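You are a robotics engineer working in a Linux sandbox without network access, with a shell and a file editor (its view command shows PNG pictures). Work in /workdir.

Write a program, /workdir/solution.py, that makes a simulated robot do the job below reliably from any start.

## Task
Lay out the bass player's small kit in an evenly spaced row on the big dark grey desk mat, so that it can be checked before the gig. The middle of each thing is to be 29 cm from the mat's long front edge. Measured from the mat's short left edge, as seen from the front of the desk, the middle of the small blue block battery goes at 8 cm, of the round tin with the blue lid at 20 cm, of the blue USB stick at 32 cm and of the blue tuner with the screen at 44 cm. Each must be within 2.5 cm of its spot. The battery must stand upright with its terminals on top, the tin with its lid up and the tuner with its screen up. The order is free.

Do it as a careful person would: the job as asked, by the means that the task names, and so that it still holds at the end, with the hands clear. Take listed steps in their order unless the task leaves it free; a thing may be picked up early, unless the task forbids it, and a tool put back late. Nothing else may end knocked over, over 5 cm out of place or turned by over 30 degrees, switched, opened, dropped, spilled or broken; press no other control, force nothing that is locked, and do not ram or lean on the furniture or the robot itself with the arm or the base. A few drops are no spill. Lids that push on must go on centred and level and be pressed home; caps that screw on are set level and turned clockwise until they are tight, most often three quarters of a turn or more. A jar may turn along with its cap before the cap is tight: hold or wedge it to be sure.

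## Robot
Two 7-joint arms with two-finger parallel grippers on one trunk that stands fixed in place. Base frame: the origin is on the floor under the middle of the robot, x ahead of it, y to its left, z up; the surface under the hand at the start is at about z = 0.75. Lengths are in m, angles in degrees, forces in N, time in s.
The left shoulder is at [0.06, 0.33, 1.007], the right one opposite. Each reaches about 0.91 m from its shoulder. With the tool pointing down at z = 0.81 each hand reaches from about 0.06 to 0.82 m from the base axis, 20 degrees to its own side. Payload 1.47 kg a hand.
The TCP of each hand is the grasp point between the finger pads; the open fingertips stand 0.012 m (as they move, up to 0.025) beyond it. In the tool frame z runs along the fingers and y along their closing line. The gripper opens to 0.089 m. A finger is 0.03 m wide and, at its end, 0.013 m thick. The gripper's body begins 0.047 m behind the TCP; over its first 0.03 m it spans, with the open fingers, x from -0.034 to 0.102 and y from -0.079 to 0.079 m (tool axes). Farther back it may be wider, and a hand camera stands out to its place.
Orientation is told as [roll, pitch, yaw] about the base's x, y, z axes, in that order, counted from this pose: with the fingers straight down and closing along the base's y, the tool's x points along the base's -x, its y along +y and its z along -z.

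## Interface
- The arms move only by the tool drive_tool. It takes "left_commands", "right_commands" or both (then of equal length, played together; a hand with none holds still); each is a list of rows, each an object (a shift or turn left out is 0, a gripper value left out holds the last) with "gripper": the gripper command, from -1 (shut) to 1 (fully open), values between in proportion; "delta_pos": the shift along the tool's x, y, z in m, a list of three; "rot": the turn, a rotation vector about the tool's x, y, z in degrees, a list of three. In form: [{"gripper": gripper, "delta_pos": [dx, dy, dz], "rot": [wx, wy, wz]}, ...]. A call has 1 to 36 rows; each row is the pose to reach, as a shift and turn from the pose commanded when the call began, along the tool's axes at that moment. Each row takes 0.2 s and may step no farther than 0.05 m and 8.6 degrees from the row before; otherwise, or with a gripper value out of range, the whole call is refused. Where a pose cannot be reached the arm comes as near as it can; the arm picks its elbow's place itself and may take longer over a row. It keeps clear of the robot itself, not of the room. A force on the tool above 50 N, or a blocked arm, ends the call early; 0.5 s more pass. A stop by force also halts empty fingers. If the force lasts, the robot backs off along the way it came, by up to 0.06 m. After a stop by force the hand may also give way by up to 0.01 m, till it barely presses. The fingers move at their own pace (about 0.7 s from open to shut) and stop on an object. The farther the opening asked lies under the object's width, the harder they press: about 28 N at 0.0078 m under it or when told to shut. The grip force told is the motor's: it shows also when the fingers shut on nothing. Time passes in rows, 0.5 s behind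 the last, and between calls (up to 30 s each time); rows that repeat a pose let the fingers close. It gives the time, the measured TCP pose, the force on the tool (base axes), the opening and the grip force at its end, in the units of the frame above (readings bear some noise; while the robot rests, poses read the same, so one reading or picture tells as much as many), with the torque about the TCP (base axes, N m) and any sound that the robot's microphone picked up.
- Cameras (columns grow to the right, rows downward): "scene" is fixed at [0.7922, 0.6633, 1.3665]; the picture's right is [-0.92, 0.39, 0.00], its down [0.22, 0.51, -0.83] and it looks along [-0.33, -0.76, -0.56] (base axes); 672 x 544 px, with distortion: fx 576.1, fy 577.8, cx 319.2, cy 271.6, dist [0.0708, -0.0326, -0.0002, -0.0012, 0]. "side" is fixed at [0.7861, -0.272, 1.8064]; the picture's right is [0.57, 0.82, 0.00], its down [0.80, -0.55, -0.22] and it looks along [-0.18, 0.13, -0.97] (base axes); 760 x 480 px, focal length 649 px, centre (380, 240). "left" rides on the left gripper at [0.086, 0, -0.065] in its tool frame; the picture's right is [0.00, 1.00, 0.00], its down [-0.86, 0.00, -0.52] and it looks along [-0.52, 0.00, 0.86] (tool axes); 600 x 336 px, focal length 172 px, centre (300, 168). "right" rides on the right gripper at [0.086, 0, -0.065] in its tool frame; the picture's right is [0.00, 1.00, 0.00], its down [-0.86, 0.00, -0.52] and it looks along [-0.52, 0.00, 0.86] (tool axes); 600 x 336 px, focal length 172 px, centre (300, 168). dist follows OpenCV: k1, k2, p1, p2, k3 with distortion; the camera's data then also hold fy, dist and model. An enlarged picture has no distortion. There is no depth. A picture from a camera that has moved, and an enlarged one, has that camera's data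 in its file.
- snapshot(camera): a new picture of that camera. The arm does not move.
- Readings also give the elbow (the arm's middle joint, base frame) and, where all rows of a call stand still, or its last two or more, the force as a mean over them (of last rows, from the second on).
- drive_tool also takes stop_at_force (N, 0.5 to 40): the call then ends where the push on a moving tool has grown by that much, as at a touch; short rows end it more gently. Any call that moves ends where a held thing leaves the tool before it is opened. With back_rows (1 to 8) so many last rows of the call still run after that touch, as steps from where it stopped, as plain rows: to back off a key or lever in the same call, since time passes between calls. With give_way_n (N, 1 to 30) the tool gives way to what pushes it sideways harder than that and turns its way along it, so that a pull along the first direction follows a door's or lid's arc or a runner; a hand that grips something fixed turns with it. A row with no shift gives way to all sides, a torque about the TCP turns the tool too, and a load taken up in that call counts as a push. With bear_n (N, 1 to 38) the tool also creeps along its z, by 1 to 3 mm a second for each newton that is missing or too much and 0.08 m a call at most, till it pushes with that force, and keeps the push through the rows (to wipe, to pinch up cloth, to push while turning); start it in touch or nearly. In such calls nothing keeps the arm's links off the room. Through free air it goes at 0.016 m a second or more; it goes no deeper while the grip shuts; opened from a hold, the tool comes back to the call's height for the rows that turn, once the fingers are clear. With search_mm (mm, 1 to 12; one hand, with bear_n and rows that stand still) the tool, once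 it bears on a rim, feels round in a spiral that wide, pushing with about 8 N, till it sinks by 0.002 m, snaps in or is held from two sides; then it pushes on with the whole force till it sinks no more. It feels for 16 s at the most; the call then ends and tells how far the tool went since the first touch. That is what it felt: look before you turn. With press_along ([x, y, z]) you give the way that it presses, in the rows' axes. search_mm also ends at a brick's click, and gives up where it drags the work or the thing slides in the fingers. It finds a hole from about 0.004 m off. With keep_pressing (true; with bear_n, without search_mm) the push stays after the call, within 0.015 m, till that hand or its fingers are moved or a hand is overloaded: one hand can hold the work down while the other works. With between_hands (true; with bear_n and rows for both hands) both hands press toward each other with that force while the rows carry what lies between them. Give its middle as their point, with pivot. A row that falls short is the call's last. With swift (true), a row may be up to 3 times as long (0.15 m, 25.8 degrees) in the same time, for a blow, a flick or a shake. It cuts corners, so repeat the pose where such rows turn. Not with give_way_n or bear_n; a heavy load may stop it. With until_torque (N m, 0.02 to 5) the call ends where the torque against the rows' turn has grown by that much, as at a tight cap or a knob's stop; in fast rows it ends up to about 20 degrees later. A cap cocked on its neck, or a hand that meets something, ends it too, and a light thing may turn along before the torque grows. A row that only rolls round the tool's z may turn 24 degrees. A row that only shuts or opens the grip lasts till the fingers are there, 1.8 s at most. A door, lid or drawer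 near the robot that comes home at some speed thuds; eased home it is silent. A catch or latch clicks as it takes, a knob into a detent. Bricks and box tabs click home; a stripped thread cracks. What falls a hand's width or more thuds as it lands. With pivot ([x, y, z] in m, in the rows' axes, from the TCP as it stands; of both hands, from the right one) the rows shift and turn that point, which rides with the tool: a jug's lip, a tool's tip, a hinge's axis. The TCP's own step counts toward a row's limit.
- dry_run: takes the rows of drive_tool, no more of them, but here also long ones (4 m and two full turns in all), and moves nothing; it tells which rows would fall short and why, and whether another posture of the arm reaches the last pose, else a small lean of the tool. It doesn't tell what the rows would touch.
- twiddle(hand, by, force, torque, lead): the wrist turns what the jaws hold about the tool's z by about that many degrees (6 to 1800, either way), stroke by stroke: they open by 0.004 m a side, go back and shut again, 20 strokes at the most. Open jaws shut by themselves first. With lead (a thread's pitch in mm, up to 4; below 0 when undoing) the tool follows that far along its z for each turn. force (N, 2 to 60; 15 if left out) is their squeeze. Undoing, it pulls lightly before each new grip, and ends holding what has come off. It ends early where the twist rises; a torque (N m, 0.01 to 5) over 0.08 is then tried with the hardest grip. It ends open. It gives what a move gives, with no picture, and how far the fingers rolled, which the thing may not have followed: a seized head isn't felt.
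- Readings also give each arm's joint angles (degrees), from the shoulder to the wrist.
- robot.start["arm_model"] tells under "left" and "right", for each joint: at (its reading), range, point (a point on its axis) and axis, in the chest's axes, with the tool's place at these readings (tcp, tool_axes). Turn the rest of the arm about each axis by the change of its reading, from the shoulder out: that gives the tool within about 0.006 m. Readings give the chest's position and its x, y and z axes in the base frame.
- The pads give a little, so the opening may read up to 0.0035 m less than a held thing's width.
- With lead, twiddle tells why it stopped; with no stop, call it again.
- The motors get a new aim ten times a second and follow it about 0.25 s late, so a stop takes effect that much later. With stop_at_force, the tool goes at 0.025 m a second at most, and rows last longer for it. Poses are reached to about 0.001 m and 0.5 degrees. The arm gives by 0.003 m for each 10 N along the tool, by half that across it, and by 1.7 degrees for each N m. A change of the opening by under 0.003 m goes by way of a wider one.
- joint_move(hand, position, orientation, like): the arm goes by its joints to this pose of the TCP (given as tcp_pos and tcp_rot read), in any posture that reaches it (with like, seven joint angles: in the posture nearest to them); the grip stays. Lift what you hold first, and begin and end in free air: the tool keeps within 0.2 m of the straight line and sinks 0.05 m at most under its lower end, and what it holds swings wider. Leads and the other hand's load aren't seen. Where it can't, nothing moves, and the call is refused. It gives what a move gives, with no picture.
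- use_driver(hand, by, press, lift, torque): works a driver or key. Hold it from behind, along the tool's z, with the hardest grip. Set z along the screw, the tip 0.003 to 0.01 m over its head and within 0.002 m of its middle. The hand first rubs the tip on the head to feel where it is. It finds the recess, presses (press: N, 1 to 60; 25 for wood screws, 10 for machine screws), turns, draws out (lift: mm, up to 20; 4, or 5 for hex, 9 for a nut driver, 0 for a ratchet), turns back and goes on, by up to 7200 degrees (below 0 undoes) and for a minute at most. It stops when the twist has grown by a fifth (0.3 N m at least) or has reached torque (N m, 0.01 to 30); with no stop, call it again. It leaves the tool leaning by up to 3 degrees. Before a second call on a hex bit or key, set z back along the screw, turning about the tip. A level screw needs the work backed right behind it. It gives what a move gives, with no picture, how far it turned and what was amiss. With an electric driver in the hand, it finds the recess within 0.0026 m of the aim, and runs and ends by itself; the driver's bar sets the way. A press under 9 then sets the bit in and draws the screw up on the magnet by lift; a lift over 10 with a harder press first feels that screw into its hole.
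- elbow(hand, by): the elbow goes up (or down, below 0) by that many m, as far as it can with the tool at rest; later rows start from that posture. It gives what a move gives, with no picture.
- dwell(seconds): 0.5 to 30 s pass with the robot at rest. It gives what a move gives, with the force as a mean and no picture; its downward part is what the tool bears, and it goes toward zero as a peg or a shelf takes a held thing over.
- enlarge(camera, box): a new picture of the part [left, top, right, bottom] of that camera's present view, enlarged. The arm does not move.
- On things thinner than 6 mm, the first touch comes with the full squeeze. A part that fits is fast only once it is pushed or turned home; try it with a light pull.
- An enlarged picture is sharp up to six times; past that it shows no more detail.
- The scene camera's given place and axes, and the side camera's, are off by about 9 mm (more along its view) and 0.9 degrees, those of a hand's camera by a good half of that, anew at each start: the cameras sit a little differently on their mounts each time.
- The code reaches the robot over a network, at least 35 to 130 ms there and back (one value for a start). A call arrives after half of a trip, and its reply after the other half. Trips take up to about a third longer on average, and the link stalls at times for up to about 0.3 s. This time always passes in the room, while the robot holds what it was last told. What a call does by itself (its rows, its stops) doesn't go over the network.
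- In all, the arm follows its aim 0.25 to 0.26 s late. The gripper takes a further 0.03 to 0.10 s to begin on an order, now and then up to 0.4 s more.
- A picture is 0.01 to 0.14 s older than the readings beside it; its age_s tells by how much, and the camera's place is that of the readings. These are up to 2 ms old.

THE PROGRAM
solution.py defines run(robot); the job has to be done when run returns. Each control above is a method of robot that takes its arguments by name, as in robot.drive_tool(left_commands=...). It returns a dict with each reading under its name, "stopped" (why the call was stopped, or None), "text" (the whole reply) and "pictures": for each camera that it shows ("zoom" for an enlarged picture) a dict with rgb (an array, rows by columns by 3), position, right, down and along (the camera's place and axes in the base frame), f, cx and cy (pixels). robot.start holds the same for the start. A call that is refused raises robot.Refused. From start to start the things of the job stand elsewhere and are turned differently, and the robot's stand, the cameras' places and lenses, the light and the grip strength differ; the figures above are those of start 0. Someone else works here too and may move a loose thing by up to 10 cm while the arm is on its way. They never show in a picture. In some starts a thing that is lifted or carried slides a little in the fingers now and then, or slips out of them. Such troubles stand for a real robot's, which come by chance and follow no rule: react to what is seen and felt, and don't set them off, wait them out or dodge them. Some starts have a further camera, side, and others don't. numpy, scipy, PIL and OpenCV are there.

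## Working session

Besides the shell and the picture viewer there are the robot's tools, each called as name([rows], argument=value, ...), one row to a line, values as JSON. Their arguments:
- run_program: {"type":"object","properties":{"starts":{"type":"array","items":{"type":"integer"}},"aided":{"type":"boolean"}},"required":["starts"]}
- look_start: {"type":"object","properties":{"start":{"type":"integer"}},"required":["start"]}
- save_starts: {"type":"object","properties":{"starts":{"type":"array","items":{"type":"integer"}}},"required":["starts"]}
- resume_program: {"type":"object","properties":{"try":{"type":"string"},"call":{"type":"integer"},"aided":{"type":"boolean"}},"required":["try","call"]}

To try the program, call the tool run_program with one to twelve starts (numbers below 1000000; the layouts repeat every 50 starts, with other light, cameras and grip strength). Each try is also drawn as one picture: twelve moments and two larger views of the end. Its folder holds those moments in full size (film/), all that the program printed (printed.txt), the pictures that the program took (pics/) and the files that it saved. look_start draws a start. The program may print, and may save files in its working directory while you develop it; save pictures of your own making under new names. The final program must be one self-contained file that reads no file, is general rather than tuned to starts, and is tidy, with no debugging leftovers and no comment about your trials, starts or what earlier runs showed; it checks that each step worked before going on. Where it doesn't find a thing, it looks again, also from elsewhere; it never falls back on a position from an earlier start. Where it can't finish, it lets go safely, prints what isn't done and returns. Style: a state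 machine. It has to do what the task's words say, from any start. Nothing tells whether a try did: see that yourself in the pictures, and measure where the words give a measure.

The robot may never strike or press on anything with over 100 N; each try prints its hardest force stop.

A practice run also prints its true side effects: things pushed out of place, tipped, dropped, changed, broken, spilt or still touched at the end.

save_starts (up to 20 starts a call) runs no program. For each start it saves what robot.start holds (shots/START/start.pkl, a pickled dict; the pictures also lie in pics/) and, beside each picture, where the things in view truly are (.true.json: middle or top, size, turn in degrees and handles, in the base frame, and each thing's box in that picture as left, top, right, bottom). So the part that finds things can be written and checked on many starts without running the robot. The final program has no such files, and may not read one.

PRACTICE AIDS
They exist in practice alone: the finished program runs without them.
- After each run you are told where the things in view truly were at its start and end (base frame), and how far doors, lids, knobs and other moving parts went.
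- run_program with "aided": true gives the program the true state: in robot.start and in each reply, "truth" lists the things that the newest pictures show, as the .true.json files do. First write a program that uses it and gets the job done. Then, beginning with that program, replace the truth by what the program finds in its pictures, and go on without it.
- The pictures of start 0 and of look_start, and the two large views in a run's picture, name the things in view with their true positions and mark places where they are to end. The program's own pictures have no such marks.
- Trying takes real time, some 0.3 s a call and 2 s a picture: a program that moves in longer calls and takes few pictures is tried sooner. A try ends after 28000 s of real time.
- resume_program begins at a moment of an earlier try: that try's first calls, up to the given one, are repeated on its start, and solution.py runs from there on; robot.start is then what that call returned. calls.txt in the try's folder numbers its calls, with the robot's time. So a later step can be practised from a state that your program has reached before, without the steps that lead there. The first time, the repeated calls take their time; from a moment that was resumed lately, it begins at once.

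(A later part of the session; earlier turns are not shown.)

run_program(starts=[201,203,207,210,213,216,219,222], aided=false)

```text
start 201: the program ran to its end; ended at 291 s after 161 calls; force stops 0; side effects: none; picture: runs/028_start201/film.png
truly, at the start (base frame, m): block battery middle [0.629, 0.201, 0.774], turned -169.0 degrees; desk mat top [0.61, -0.3, 0.755], turned -90.0 degrees; pick tin middle [0.6, 0.27, 0.76], turned -90.0 degrees; usb stick middle [0.63, 0.05, 0.754], turned -90.0 degrees; chromatic tuner middle [0.506, 0.285, 0.758], turned -90.0 degrees; pick middle [0.601, 0.635, 0.751], turned 112.0 degrees; pick middle [0.635, 0.658, 0.751], turned 9.0 degrees; slop bowl middle [0.62, 0.805, 0.779], turned -90.0 degrees; e string middle [0.436, -0.442, 0.81], slid to -0.0 (shut 0.0, open 0.002); a string middle [0.451, -0.441, 0.81], slid to -0.0 (shut 0.0, open 0.002); d string middle [0.465, -0.44, 0.81], slid to 0.0 (shut 0.0, open 0.002); g string middle [0.479, -0.439, 0.81], slid to 0.0 (shut 0.0, open 0.002); e tuning key middle [0.408, 0.049, 0.773], turned to -0.0 degrees (shut 0.0, open 540.0); g tuning key middle [0.519, 0.057, 0.773], turned to 0.0 degrees (shut 0.0, open 540.0); pick middle [0.696, 0.546, 0.75], turned 147.0 degrees; control key middle [0.719, -0.185, 0.782], slid to -0.0 (shut 0.0, open 0.004)
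truly, at the end (base frame, m): block battery middle [0.619, -0.098, 0.779], turned 179.0 degrees; desk mat top [0.61, -0.3, 0.755], turned -90.0 degrees; pick tin middle [0.618, -0.218, 0.765], turned -92.0 degrees; usb stick middle [0.62, -0.339, 0.759], turned 179.0 degrees; chromatic tuner middle [0.617, -0.459, 0.763], turned 179.0 degrees; bass guitar middle [0.458, -0.399, 0.783], turned -91.0 degrees; neck pickup knob middle [0.558, -0.772, 0.805], turned to 300.0 degrees (shut 0.0, open 300.0); g string middle [0.479, -0.439, 0.81], slid to 0.0 (shut 0.0, open 0.002); d string middle [0.465, -0.44, 0.81], slid to 0.0 (shut 0.0, open 0.002); a string middle [0.451, -0.441, 0.81], slid to -0.0 (shut 0.0, open 0.002); pick middle [0.601, 0.635, 0.751], turned 112.0 degrees; e string middle [0.436, -0.442, 0.81], slid to -0.0 (shut 0.0, open 0.002); guitar pick middle [0.565, -0.812, 0.798], turned 90.0 degrees; tuner power button middle [0.584, -0.444, 0.775], slid to -0.0 (shut 0.0, open 0.002); keypad full stop key middle [0.719, -0.573, 0.782], slid to -0.0 (shut 0.0, open 0.004); bridge pickup knob middle [0.578, -0.848, 0.805], turned to 300.0 degrees (shut 0.0, open 300.0)
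truly, parts that move: e string slides from 0 (shut) to 2 (open) mm: -0 at the start, -0 to -0 on the way, -0 at the end; a string slides from 0 (shut) to 2 (open) mm: -0 at the start, -0 to -0 on the way, -0 at the end; d string slides from 0 (shut) to 2 (open) mm: 0 at the start, 0 to 0 on the way, 0 at the end; g string slides from 0 (shut) to 2 (open) mm: 0 at the start, 0 to 0 on the way, 0 at the end; e tuning key turns from 0 (shut) to 540 (open) degrees: -0 at the start, -0 to -0 on the way, -0 at the end; g tuning key turns from 0 (shut) to 540 (open) degrees: 0 at the start, 0 to 0 on the way, 0 at the end; control key slides from 0 (shut) to 4 (open) mm: -0 at the start, -0 to -0 on the way, -0 at the end; neck pickup knob turns from 0 (shut) to 300 (open) degrees: 300 at the start, 300 to 300 on the way, 300 at the end
CARRY: stopped in row 16 (left hand): the held thing left the tool; the commanded pose is now the measured one
The tuner is 43.8 cm from the mat's left edge and 28.8 cm from its front edge.
The USB stick is 31.7 cm from the mat's left edge and 28.8 cm from its front edge.
The tin is 19.6 cm from the mat's left edge and 28.3 cm from its front edge.
The battery is 7.7 cm from the mat's left edge and 28.2 cm from its front edge.

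start 203: the program ran to its end; ended at 316 s after 169 calls; force stops 0; side effects: none; picture: runs/028_start203/film.png
truly, at the start (base frame, m): block battery middle [0.664, 0.245, 0.774], turned 143.0 degrees; desk mat top [0.66, -0.25, 0.755], turned -90.0 degrees; pick tin middle [0.65, 0.32, 0.76], turned -90.0 degrees; usb stick middle [0.68, 0.1, 0.754], turned -90.0 degrees; chromatic tuner middle [0.507, 0.335, 0.758], turned -90.0 degrees; e string middle [0.486, -0.392, 0.81], slid to -0.0 (shut 0.0, open 0.002); a string middle [0.501, -0.391, 0.81], slid to -0.0 (shut 0.0, open 0.002); d string middle [0.515, -0.39, 0.81], slid to 0.0 (shut 0.0, open 0.002); g string middle [0.529, -0.389, 0.81], slid to 0.0 (shut 0.0, open 0.002); ribbed desk mat middle [0.622, -0.372, 0.752], turned -91.0 degrees; space bar middle [0.769, -0.254, 0.782], slid to -0.0 (shut 0.0, open 0.004); alt key middle [0.769, -0.183, 0.782], slid to -0.0 (shut 0.0, open 0.004); system key middle [0.769, -0.159, 0.782], slid to -0.0 (shut 0.0, open 0.004); second alt key middle [0.769, -0.325, 0.782], slid to -0.0 (shut 0.0, open 0.004); control key middle [0.769, -0.135, 0.782], slid to -0.0 (shut 0.0, open 0.004); v key middle [0.788, -0.233, 0.782], slid to -0.0 (shut 0.0, open 0.004)
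truly, at the end (base frame, m): block battery middle [0.671, -0.049, 0.779], turned 179.0 degrees; desk mat top [0.66, -0.25, 0.755], turned -90.0 degrees; pick tin middle [0.669, -0.169, 0.765], turned -77.0 degrees; usb stick middle [0.669, -0.29, 0.759], turned 179.0 degrees; chromatic tuner middle [0.667, -0.41, 0.763], turned 179.0 degrees; bass guitar middle [0.508, -0.349, 0.783], turned -91.0 degrees; neck pickup knob middle [0.608, -0.722, 0.805], turned to 300.0 degrees (shut 0.0, open 300.0); guitar pick middle [0.417, -0.746, 0.798], turned -160.0 degrees; guitar pick middle [0.615, -0.762, 0.798], turned 90.0 degrees; bridge pickup knob middle [0.628, -0.798, 0.805], turned to 300.0 degrees (shut 0.0, open 300.0); tone knob middle [0.603, -0.825, 0.805], turned to 300.0 degrees (shut 0.0, open 300.0); a string middle [0.501, -0.391, 0.81], slid to -0.0 (shut 0.0, open 0.002); d string middle [0.515, -0.39, 0.81], slid to 0.0 (shut 0.0, open 0.002); e string middle [0.486, -0.392, 0.81], slid to -0.0 (shut 0.0, open 0.002); g string middle [0.529, -0.389, 0.81], slid to 0.0 (shut 0.0, open 0.002); primary mouse button middle [0.717, -0.711, 0.777], slid to -0.0 (shut 0.0, open 0.001)
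truly, parts that move: e string slides from 0 (shut) to 2 (open) mm: -0 at the start, -0 to -0 on the way, -0 at the end; a string slides from 0 (shut) to 2 (open) mm: -0 at the start, -0 to -0 on the way, -0 at the end; d string slides from 0 (shut) to 2 (open) mm: 0 at the start, 0 to 0 on the way, 0 at the end; g string slides from 0 (shut) to 2 (open) mm: 0 at the start, 0 to 0 on the way, 0 at the end; space bar slides from 0 (shut) to 4 (open) mm: -0 at the start, -0 to -0 on the way, -0 at the end; alt key slides from 0 (shut) to 4 (open) mm: -0 at the start, -0 to -0 on the way, -0 at the end; system key slides from 0 (shut) to 4 (open) mm: -0 at the start, -0 to -0 on the way, -0 at the end; second alt key slides from 0 (shut) to 4 (open) mm: -0 at the start, -0 to -0 on the way, -0 at the end
CARRY: the tuner has slipped
CARRY: the USB stick has slipped
The tuner is 43.7 cm from the mat's left edge and 28.6 cm from its front edge.
The USB stick is 31.7 cm from the mat's left edge and 28.5 cm from its front edge.
The tin is 19.7 cm from the mat's left edge and 28.4 cm from its front edge.
The battery is 7.8 cm from the mat's left edge and 28.2 cm from its front edge.

start 207: the program ran to its end; ended at 274 s after 148 calls; force stops 0; side effects: none; picture: runs/028_start207/film.png
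truly, at the start (base frame, m): block battery middle [0.622, 0.234, 0.774], turned -82.0 degrees; desk mat top [0.61, -0.25, 0.755], turned -90.0 degrees; pick tin middle [0.6, 0.32, 0.76], turned -90.0 degrees; usb stick middle [0.63, 0.1, 0.754], turned -90.0 degrees; chromatic tuner middle [0.463, 0.338, 0.758], turned -90.0 degrees; tuner power button middle [0.449, 0.304, 0.77], slid to -0.0 (shut 0.0, open 0.002); a tuning key middle [0.419, 0.151, 0.773], turned to -0.0 degrees (shut 0.0, open 540.0); d tuning key middle [0.506, 0.162, 0.773], turned to 0.0 degrees (shut 0.0, open 540.0); e tuning key middle [0.408, 0.099, 0.773], turned to -0.0 degrees (shut 0.0, open 540.0); g tuning key middle [0.519, 0.107, 0.773], turned to 0.0 degrees (shut 0.0, open 540.0); pick tin lid middle [0.6, 0.32, 0.769], turned -90.0 degrees; e string middle [0.436, -0.392, 0.81], slid to -0.0 (shut 0.0, open 0.002); a string middle [0.451, -0.391, 0.81], slid to -0.0 (shut 0.0, open 0.002); d string middle [0.465, -0.39, 0.81], slid to 0.0 (shut 0.0, open 0.002); g string middle [0.479, -0.389, 0.81], slid to 0.0 (shut 0.0, open 0.002); bass g piano key middle [0.741, 0.245, 0.777], slid to -0.0 (shut 0.0, open 0.006)
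truly, at the end (base frame, m): block battery middle [0.622, -0.049, 0.779], turned -1.0 degrees; desk mat top [0.61, -0.25, 0.755], turned -90.0 degrees; pick tin middle [0.619, -0.168, 0.765], turned -76.0 degrees; usb stick middle [0.618, -0.289, 0.759], turned 179.0 degrees; chromatic tuner middle [0.618, -0.406, 0.763], turned -136.0 degrees; neck pickup knob middle [0.558, -0.722, 0.805], turned to 300.0 degrees (shut 0.0, open 300.0); bass guitar middle [0.458, -0.349, 0.783], turned -91.0 degrees; guitar pick middle [0.565, -0.762, 0.798], turned 90.0 degrees; bridge pickup knob middle [0.578, -0.798, 0.805], turned to 300.0 degrees (shut 0.0, open 300.0); pick middle [0.601, 0.685, 0.751], turned 112.0 degrees; tone knob middle [0.553, -0.825, 0.805], turned to 300.0 degrees (shut 0.0, open 300.0); guitar pick middle [0.367, -0.746, 0.798], turned -160.0 degrees; primary mouse button middle [0.667, -0.711, 0.777], slid to -0.0 (shut 0.0, open 0.001); scroll wheel middle [0.68, -0.714, 0.777], turned to 0.0 degrees (shut 0.0, open 360.0); pick middle [0.635, 0.708, 0.751], turned 9.0 degrees; g string middle [0.479, -0.389, 0.81], slid to 0.0 (shut 0.0, open 0.002)
truly, parts that move: tuner power button slides from 0 (shut) to 2 (open) mm: -0 at the start, -0 to -0 on the way, -0 at the end; a tuning key turns from 0 (shut) to 540 (open) degrees: -0 at the start, -0 to -0 on the way, -0 at the end; d tuning key turns from 0 (shut) to 540 (open) degrees: 0 at the start, 0 to 0 on the way, 0 at the end; e tuning key turns from 0 (shut) to 540 (open) degrees: -0 at the start, -0 to -0 on the way, -0 at the end; g tuning key turns from 0 (shut) to 540 (open) degrees: 0 at the start, 0 to 0 on the way, 0 at the end; e string slides from 0 (shut) to 2 (open) mm: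 -0 at the start, -0 to -0 on the way, -0 at the end; a string slides from 0 (shut) to 2 (open) mm: -0 at the start, -0 to -0 on the way, -0 at the end; d string slides from 0 (shut) to 2 (open) mm: 0 at the start, 0 to 0 on the way, 0 at the end
REACH: the left arm cannot make the move planned for the tuner
The tuner is 43.6 cm from the mat's left edge and 28.6 cm from its front edge.
The USB stick is 31.8 cm from the mat's left edge and 28.4 cm from its front edge.
The tin is 19.7 cm from the mat's left edge and 28.3 cm from its front edge.
The battery is 7.7 cm from the mat's left edge and 28.3 cm from its front edge.

start 210: the program ran to its end; ended at 308 s after 175 calls; force stops 0; side effects: none; picture: runs/028_start210/film.png
truly, at the start (base frame, m): block battery middle [0.743, 0.243, 0.774], turned 63.0 degrees; desk mat top [0.71, -0.25, 0.755], turned -90.0 degrees; pick tin middle [0.7, 0.32, 0.76], turned -90.0 degrees; usb stick middle [0.73, 0.1, 0.754], turned -90.0 degrees; chromatic tuner middle [0.539, 0.348, 0.758], turned -90.0 degrees; g string middle [0.579, -0.389, 0.81], slid to 0.0 (shut 0.0, open 0.002); d string middle [0.565, -0.39, 0.81], slid to 0.0 (shut 0.0, open 0.002); a string middle [0.551, -0.391, 0.81], slid to -0.0 (shut 0.0, open 0.002); e string middle [0.536, -0.392, 0.81], slid to -0.0 (shut 0.0, open 0.002); ribbed desk mat middle [0.672, -0.372, 0.752], turned -91.0 degrees; alt key middle [0.819, -0.183, 0.782], slid to -0.0 (shut 0.0, open 0.004); space bar middle [0.819, -0.254, 0.782], slid to -0.0 (shut 0.0, open 0.004); system key middle [0.819, -0.159, 0.782], slid to -0.0 (shut 0.0, open 0.004); control key middle [0.819, -0.135, 0.782], slid to -0.0 (shut 0.0, open 0.004); c key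 middle [0.838, -0.214, 0.782], slid to -0.0 (shut 0.0, open 0.004); x key middle [0.838, -0.194, 0.782], slid to -0.0 (shut 0.0, open 0.004)
truly, at the end (base frame, m): block battery middle [0.721, -0.05, 0.779], turned 44.0 degrees; desk mat top [0.71, -0.25, 0.755], turned -90.0 degrees; pick tin middle [0.72, -0.168, 0.765], turned -123.0 degrees; usb stick middle [0.719, -0.289, 0.759], turned 179.0 degrees; chromatic tuner middle [0.716, -0.409, 0.763], turned -1.0 degrees; bass guitar middle [0.558, -0.349, 0.783], turned -91.0 degrees; guitar pick middle [0.467, -0.746, 0.798], turned -160.0 degrees; neck pickup knob middle [0.658, -0.722, 0.805], turned to 300.0 degrees (shut 0.0, open 300.0); guitar pick middle [0.665, -0.762, 0.798], turned 90.0 degrees; e string middle [0.536, -0.392, 0.81], slid to -0.0 (shut 0.0, open 0.002); a string middle [0.551, -0.391, 0.81], slid to -0.0 (shut 0.0, open 0.002); d string middle [0.565, -0.39, 0.81], slid to 0.0 (shut 0.0, open 0.002); g string middle [0.579, -0.389, 0.81], slid to 0.0 (shut 0.0, open 0.002); bridge pickup knob middle [0.678, -0.798, 0.805], turned to 300.0 degrees (shut 0.0, open 300.0); tone knob middle [0.653, -0.825, 0.805], turned to 300.0 degrees (shut 0.0, open 300.0); pick middle [0.701, 0.685, 0.751], turned 112.0 degrees
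truly, parts that move: g string slides from 0 (shut) to 2 (open) mm: 0 at the start, 0 to 0 on the way, 0 at the end; d string slides from 0 (shut) to 2 (open) mm: 0 at the start, 0 to 0 on the way, 0 at the end; a string slides from 0 (shut) to 2 (open) mm: -0 at the start, -0 to -0 on the way, -0 at the end; e string slides from 0 (shut) to 2 (open) mm: -0 at the start, -0 to -0 on the way, -0 at the end; alt key slides from 0 (shut) to 4 (open) mm: -0 at the start, -0 to -0 on the way, -0 at the end; space bar slides from 0 (shut) to 4 (open) mm: -0 at the start, -0 to -0 on the way, -0 at the end; system key slides from 0 (shut) to 4 (open) mm: -0 at the start, -0 to -0 on the way, -0 at the end; control key slides from 0 (shut) to 4 (open) mm: -0 at the start, -0 to -0 on the way, -0 at the end
CARRY: the USB stick has slipped
The tuner is 43.7 cm from the mat's left edge and 28.5 cm from its front edge.
The USB stick is 31.7 cm from the mat's left edge and 28.5 cm from its front edge.
The tin is 19.6 cm from the mat's left edge and 28.4 cm from its front edge.
The battery is 7.8 cm from the mat's left edge and 28.3 cm from its front edge.

start 213: the program ran to its end; ended at 286 s after 154 calls; force stops 0; side effects: none; picture: runs/028_start213/film.png
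truly, at the start (base frame, m): block battery middle [0.68, 0.25, 0.774], turned -90.0 degrees; desk mat top [0.66, -0.2, 0.755], turned -90.0 degrees; pick tin middle [0.65, 0.37, 0.76], turned -90.0 degrees; usb stick middle [0.68, 0.15, 0.754], turned -90.0 degrees; chromatic tuner middle [0.545, 0.361, 0.758], turned -90.0 degrees; e string middle [0.486, -0.342, 0.81], slid to -0.0 (shut 0.0, open 0.002); a string middle [0.501, -0.341, 0.81], slid to -0.0 (shut 0.0, open 0.002); d string middle [0.515, -0.34, 0.81], slid to 0.0 (shut 0.0, open 0.002); g string middle [0.529, -0.339, 0.81], slid to 0.0 (shut 0.0, open 0.002); e tuning key middle [0.458, 0.149, 0.773], turned to -0.0 degrees (shut 0.0, open 540.0); pick middle [0.651, 0.736, 0.751], turned 112.0 degrees
truly, at the end (base frame, m): block battery middle [0.671, 0.002, 0.779], turned 179.0 degrees; desk mat top [0.66, -0.2, 0.755], turned -90.0 degrees; pick tin middle [0.669, -0.12, 0.765], turned -121.0 degrees; usb stick middle [0.669, -0.239, 0.759], turned 179.0 degrees; chromatic tuner middle [0.666, -0.36, 0.763], turned 179.0 degrees; neck pickup knob middle [0.608, -0.672, 0.805], turned to 300.0 degrees (shut 0.0, open 300.0); bass guitar middle [0.509, -0.299, 0.783], turned -91.0 degrees; guitar pick middle [0.417, -0.696, 0.798], turned -160.0 degrees; guitar pick middle [0.615, -0.712, 0.798], turned 90.0 degrees; bridge pickup knob middle [0.628, -0.748, 0.805], turned to 300.0 degrees (shut 0.0, open 300.0); tone knob middle [0.603, -0.775, 0.805], turned to 300.0 degrees (shut 0.0, open 300.0); primary mouse button middle [0.717, -0.661, 0.777], slid to -0.0 (shut 0.0, open 0.001); scroll wheel middle [0.73, -0.664, 0.777], turned to 0.0 degrees (shut 0.0, open 360.0); computer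 mouse middle [0.716, -0.692, 0.774], turned 64.0 degrees; secondary mouse button middle [0.74, -0.672, 0.777], slid to -0.0 (shut 0.0, open 0.001); a string middle [0.501, -0.341, 0.81], slid to -0.0 (shut 0.0, open 0.002)
truly, parts that move: e string slides from 0 (shut) to 2 (open) mm: -0 at the start, -0 to -0 on the way, -0 at the end; a string slides from 0 (shut) to 2 (open) mm: -0 at the start, -0 to -0 on the way, -0 at the end; d string slides from 0 (shut) to 2 (open) mm: 0 at the start, 0 to 0 on the way, 0 at the end; g string slides from 0 (shut) to 2 (open) mm: 0 at the start, 0 to 0 on the way, 0 at the end; e tuning key turns from 0 (shut) to 540 (open) degrees: -0 at the start, -0 to -0 on the way, -0 at the end; tuner power button slides from 0 (shut) to 2 (open) mm: -0 at the start, -0 to -0 on the way, -0 at the end; neck pickup knob turns from 0 (shut) to 300 (open) degrees: 300 at the start, 300 to 300 on the way, 300 at the end; bridge pickup knob turns from 0 (shut) to 300 (open) degrees: 300 at the start, 300 to 300 on the way, 300 at the end
The tuner is 43.7 cm from the mat's left edge and 28.6 cm from its front edge.
The USB stick is 31.7 cm from the mat's left edge and 28.6 cm from its front edge.
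The tin is 19.8 cm from the mat's left edge and 28.4 cm from its front edge.
The battery is 7.6 cm from the mat's left edge and 28.2 cm from its front edge.

start 216: the program ran to its end; ended at 207 s after 113 calls; force stops 0; side effects: none; picture: runs/028_start216/film.png
truly, at the start (base frame, m): block battery middle [0.63, 0.15, 0.774], turned -90.0 degrees; desk mat top [0.61, -0.3, 0.755], turned -90.0 degrees; pick tin middle [0.6, 0.27, 0.76], turned -90.0 degrees; usb stick middle [0.63, 0.05, 0.754], turned -90.0 degrees; chromatic tuner middle [0.496, 0.279, 0.758], turned -90.0 degrees; g string middle [0.479, -0.439, 0.81], slid to 0.0 (shut 0.0, open 0.002); d string middle [0.465, -0.44, 0.81], slid to 0.0 (shut 0.0, open 0.002); a string middle [0.451, -0.441, 0.81], slid to -0.0 (shut 0.0, open 0.002); e string middle [0.436, -0.442, 0.81], slid to -0.0 (shut 0.0, open 0.002); a tuning key middle [0.419, 0.101, 0.773], turned to -0.0 degrees (shut 0.0, open 540.0); e tuning key middle [0.408, 0.049, 0.773], turned to -0.0 degrees (shut 0.0, open 540.0); alt key middle [0.719, -0.232, 0.782], slid to -0.0 (shut 0.0, open 0.004); system key middle [0.719, -0.209, 0.782], slid to -0.0 (shut 0.0, open 0.004); control key middle [0.719, -0.185, 0.782], slid to -0.0 (shut 0.0, open 0.004); ribbed desk mat middle [0.572, -0.421, 0.752], turned -91.0 degrees; d tuning key middle [0.506, 0.112, 0.773], turned to 0.0 degrees (shut 0.0, open 540.0)
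truly, at the end (base frame, m): block battery middle [0.62, -0.099, 0.779], turned -1.0 degrees; desk mat top [0.61, -0.3, 0.755], turned -90.0 degrees; pick tin middle [0.619, -0.219, 0.765], turned -106.0 degrees; usb stick middle [0.615, -0.34, 0.759], turned 179.0 degrees; chromatic tuner middle [0.615, -0.46, 0.763], turned 179.0 degrees; bass guitar middle [0.459, -0.399, 0.783], turned -91.0 degrees; neck pickup knob middle [0.558, -0.772, 0.805], turned to 300.0 degrees (shut 0.0, open 300.0); g string middle [0.479, -0.439, 0.81], slid to 0.0 (shut 0.0, open 0.002); d string middle [0.465, -0.44, 0.81], slid to 0.0 (shut 0.0, open 0.002); a string middle [0.451, -0.441, 0.81], slid to -0.0 (shut 0.0, open 0.002); e string middle [0.436, -0.442, 0.81], slid to -0.0 (shut 0.0, open 0.002); guitar pick middle [0.565, -0.812, 0.798], turned 90.0 degrees; tuner power button middle [0.582, -0.445, 0.775], slid to -0.0 (shut 0.0, open 0.002); keypad full stop key middle [0.719, -0.573, 0.782], slid to -0.0 (shut 0.0, open 0.004); bridge pickup knob middle [0.578, -0.848, 0.805], turned to 300.0 degrees (shut 0.0, open 300.0); keypad enter key middle [0.729, -0.592, 0.782], slid to -0.0 (shut 0.0, open 0.004)
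truly, parts that move: g string slides from 0 (shut) to 2 (open) mm: 0 at the start, 0 to 0 on the way, 0 at the end; d string slides from 0 (shut) to 2 (open) mm: 0 at the start, 0 to 0 on the way, 0 at the end; a string slides from 0 (shut) to 2 (open) mm: -0 at the start, -0 to -0 on the way, -0 at the end; e string slides from 0 (shut) to 2 (open) mm: -0 at the start, -0 to -0 on the way, -0 at the end; a tuning key turns from 0 (shut) to 540 (open) degrees: -0 at the start, -0 to -0 on the way, -0 at the end; e tuning key turns from 0 (shut) to 540 (open) degrees: -0 at the start, -0 to -0 on the way, -0 at the end; alt key slides from 0 (shut) to 4 (open) mm: -0 at the start, -0 to -0 on the way, -0 at the end; system key slides from 0 (shut) to 4 (open) mm: -0 at the start, -0 to -0 on the way, -0 at the end
The tuner is 43.7 cm from the mat's left edge and 28.6 cm from its front edge.
The USB stick is 31.8 cm from the mat's left edge and 28.3 cm from its front edge.
The tin is 19.6 cm from the mat's left edge and 28.5 cm from its front edge.
The battery is 7.7 cm from the mat's left edge and 28.3 cm from its front edge.

start 219: the program ran to its end; ended at 282 s after 162 calls; force stops 0; side effects: none; picture: runs/028_start219/film.png
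truly, at the start (base frame, m): block battery middle [0.683, 0.291, 0.774], turned 93.0 degrees; desk mat top [0.66, -0.2, 0.755], turned -90.0 degrees; pick tin middle [0.65, 0.37, 0.76], turned -90.0 degrees; usb stick middle [0.68, 0.15, 0.754], turned -90.0 degrees; chromatic tuner middle [0.496, 0.353, 0.758], turned -90.0 degrees; e string middle [0.486, -0.342, 0.81], slid to -0.0 (shut 0.0, open 0.002); a string middle [0.501, -0.341, 0.81], slid to -0.0 (shut 0.0, open 0.002); d string middle [0.515, -0.34, 0.81], slid to 0.0 (shut 0.0, open 0.002); g string middle [0.529, -0.339, 0.81], slid to 0.0 (shut 0.0, open 0.002); e tuning key middle [0.458, 0.149, 0.773], turned to -0.0 degrees (shut 0.0, open 540.0); ribbed desk mat middle [0.622, -0.322, 0.752], turned -91.0 degrees; g tuning key middle [0.569, 0.157, 0.773], turned to 0.0 degrees (shut 0.0, open 540.0); alt key middle [0.769, -0.133, 0.782], slid to -0.0 (shut 0.0, open 0.004); system key middle [0.769, -0.109, 0.782], slid to -0.0 (shut 0.0, open 0.004); control key middle [0.769, -0.085, 0.782], slid to -0.0 (shut 0.0, open 0.004); space bar middle [0.769, -0.204, 0.782], slid to -0.0 (shut 0.0, open 0.004)
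truly, at the end (base frame, m): block battery middle [0.669, 0.002, 0.779], turned -1.0 degrees; desk mat top [0.66, -0.2, 0.755], turned -90.0 degrees; pick tin middle [0.668, -0.118, 0.765], turned -86.0 degrees; usb stick middle [0.669, -0.238, 0.759], turned 179.0 degrees; chromatic tuner middle [0.666, -0.358, 0.763], turned 179.0 degrees; neck pickup knob middle [0.608, -0.672, 0.805], turned to 300.0 degrees (shut 0.0, open 300.0); bass guitar middle [0.508, -0.299, 0.783], turned -91.0 degrees; guitar pick middle [0.417, -0.696, 0.798], turned -160.0 degrees; guitar pick middle [0.615, -0.712, 0.798], turned 90.0 degrees; bridge pickup knob middle [0.628, -0.748, 0.805], turned to 300.0 degrees (shut 0.0, open 300.0); tone knob middle [0.603, -0.775, 0.805], turned to 300.0 degrees (shut 0.0, open 300.0); pick middle [0.651, 0.735, 0.751], turned 112.0 degrees; a string middle [0.501, -0.341, 0.81], slid to -0.0 (shut 0.0, open 0.002); d string middle [0.515, -0.34, 0.81], slid to 0.0 (shut 0.0, open 0.002); e string middle [0.486, -0.342, 0.81], slid to -0.0 (shut 0.0, open 0.002); g string middle [0.529, -0.339, 0.81], slid to 0.0 (shut 0.0, open 0.002)
truly, parts that move: e string slides from 0 (shut) to 2 (open) mm: -0 at the start, -0 to -0 on the way, -0 at the end; a string slides from 0 (shut) to 2 (open) mm: -0 at the start, -0 to -0 on the way, -0 at the end; d string slides from 0 (shut) to 2 (open) mm: 0 at the start, 0 to 0 on the way, 0 at the end; g string slides from 0 (shut) to 2 (open) mm: 0 at the start, 0 to 0 on the way, 0 at the end; e tuning key turns from 0 (shut) to 540 (open) degrees: -0 at the start, -0 to -0 on the way, -0 at the end; g tuning key turns from 0 (shut) to 540 (open) degrees: 0 at the start, 0 to 0 on the way, 0 at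 the end; alt key slides from 0 (shut) to 4 (open) mm: -0 at the start, -0 to -0 on the way, -0 at the end; system key slides from 0 (shut) to 4 (open) mm: -0 at the start, -0 to -0 on the way, -0 at the end
REACH: the left arm cannot make the move planned for the tuner
The tuner is 43.6 cm from the mat's left edge and 28.5 cm from its front edge.
The USB stick is 31.6 cm from the mat's left edge and 28.6 cm from its front edge.
The tin is 19.7 cm from the mat's left edge and 28.3 cm from its front edge.
The battery is 7.7 cm from the mat's left edge and 28.1 cm from its front edge.

start 222: the program ran to its end; ended at 282 s after 163 calls; force stops 0; side effects: none; picture: runs/028_start222/film.png
truly, at the start (base frame, m): block battery middle [0.731, 0.201, 0.774], turned 109.0 degrees; desk mat top [0.71, -0.3, 0.755], turned -90.0 degrees; pick tin middle [0.7, 0.27, 0.76], turned -90.0 degrees; usb stick middle [0.73, 0.05, 0.754], turned -90.0 degrees; chromatic tuner middle [0.542, 0.303, 0.758], turned -90.0 degrees; pick middle [0.701, 0.635, 0.751], turned 112.0 degrees; pick middle [0.735, 0.658, 0.751], turned 9.0 degrees; slop bowl middle [0.72, 0.805, 0.779], turned -90.0 degrees; e string middle [0.536, -0.442, 0.81], slid to -0.0 (shut 0.0, open 0.002); a string middle [0.551, -0.441, 0.81], slid to -0.0 (shut 0.0, open 0.002); d string middle [0.565, -0.44, 0.81], slid to 0.0 (shut 0.0, open 0.002); g string middle [0.579, -0.439, 0.81], slid to 0.0 (shut 0.0, open 0.002); e tuning key middle [0.508, 0.049, 0.773], turned to -0.0 degrees (shut 0.0, open 540.0); pick middle [0.796, 0.546, 0.75], turned 147.0 degrees
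truly, at the end (base frame, m): block battery middle [0.723, -0.099, 0.779], turned 59.0 degrees; desk mat top [0.71, -0.3, 0.755], turned -90.0 degrees; pick tin middle [0.722, -0.219, 0.765], turned -78.0 degrees; usb stick middle [0.72, -0.339, 0.759], turned -1.0 degrees; chromatic tuner middle [0.72, -0.459, 0.763], turned 178.0 degrees; bass guitar middle [0.558, -0.399, 0.783], turned -91.0 degrees; e string middle [0.536, -0.442, 0.81], slid to -0.0 (shut 0.0, open 0.002); a string middle [0.551, -0.441, 0.81], slid to -0.0 (shut 0.0, open 0.002); d string middle [0.565, -0.44, 0.81], slid to 0.0 (shut 0.0, open 0.002); g string middle [0.579, -0.439, 0.81], slid to 0.0 (shut 0.0, open 0.002); guitar pick middle [0.467, -0.796, 0.798], turned -160.0 degrees; neck pickup knob middle [0.658, -0.772, 0.805], turned to 300.0 degrees (shut 0.0, open 300.0); guitar pick middle [0.665, -0.812, 0.798], turned 90.0 degrees; tuner power button middle [0.686, -0.444, 0.775], slid to -0.0 (shut 0.0, open 0.002); bridge pickup knob middle [0.678, -0.848, 0.805], turned to 300.0 degrees (shut 0.0, open 300.0); tone knob middle [0.653, -0.875, 0.805], turned to 300.0 degrees (shut 0.0, open 300.0)
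truly, parts that move: e string slides from 0 (shut) to 2 (open) mm: -0 at the start, -0 to -0 on the way, -0 at the end; a string slides from 0 (shut) to 2 (open) mm: -0 at the start, -0 to -0 on the way, -0 at the end; d string slides from 0 (shut) to 2 (open) mm: 0 at the start, 0 to 0 on the way, 0 at the end; g string slides from 0 (shut) to 2 (open) mm: 0 at the start, 0 to 0 on the way, 0 at the end; e tuning key turns from 0 (shut) to 540 (open) degrees: -0 at the start, -0 to -0 on the way, -0 at the end; neck pickup knob turns from 0 (shut) to 300 (open) degrees: 300 at the start, 300 to 300 on the way, 300 at the end; bridge pickup knob turns from 0 (shut) to 300 (open) degrees: 300 at the start, 300 to 300 on the way, 300 at the end; tuner power button slides from 0 (shut) to 2 (open) mm: -0 at the start, -0 to -0 on the way, -0 at the end
The tuner is 43.8 cm from the mat's left edge and 28.8 cm from its front edge.
The USB stick is 31.7 cm from the mat's left edge and 28.6 cm from its front edge.
The tin is 19.7 cm from the mat's left edge and 28.5 cm from its front edge.
The battery is 7.7 cm from the mat's left edge and 28.3 cm from its front edge.
```

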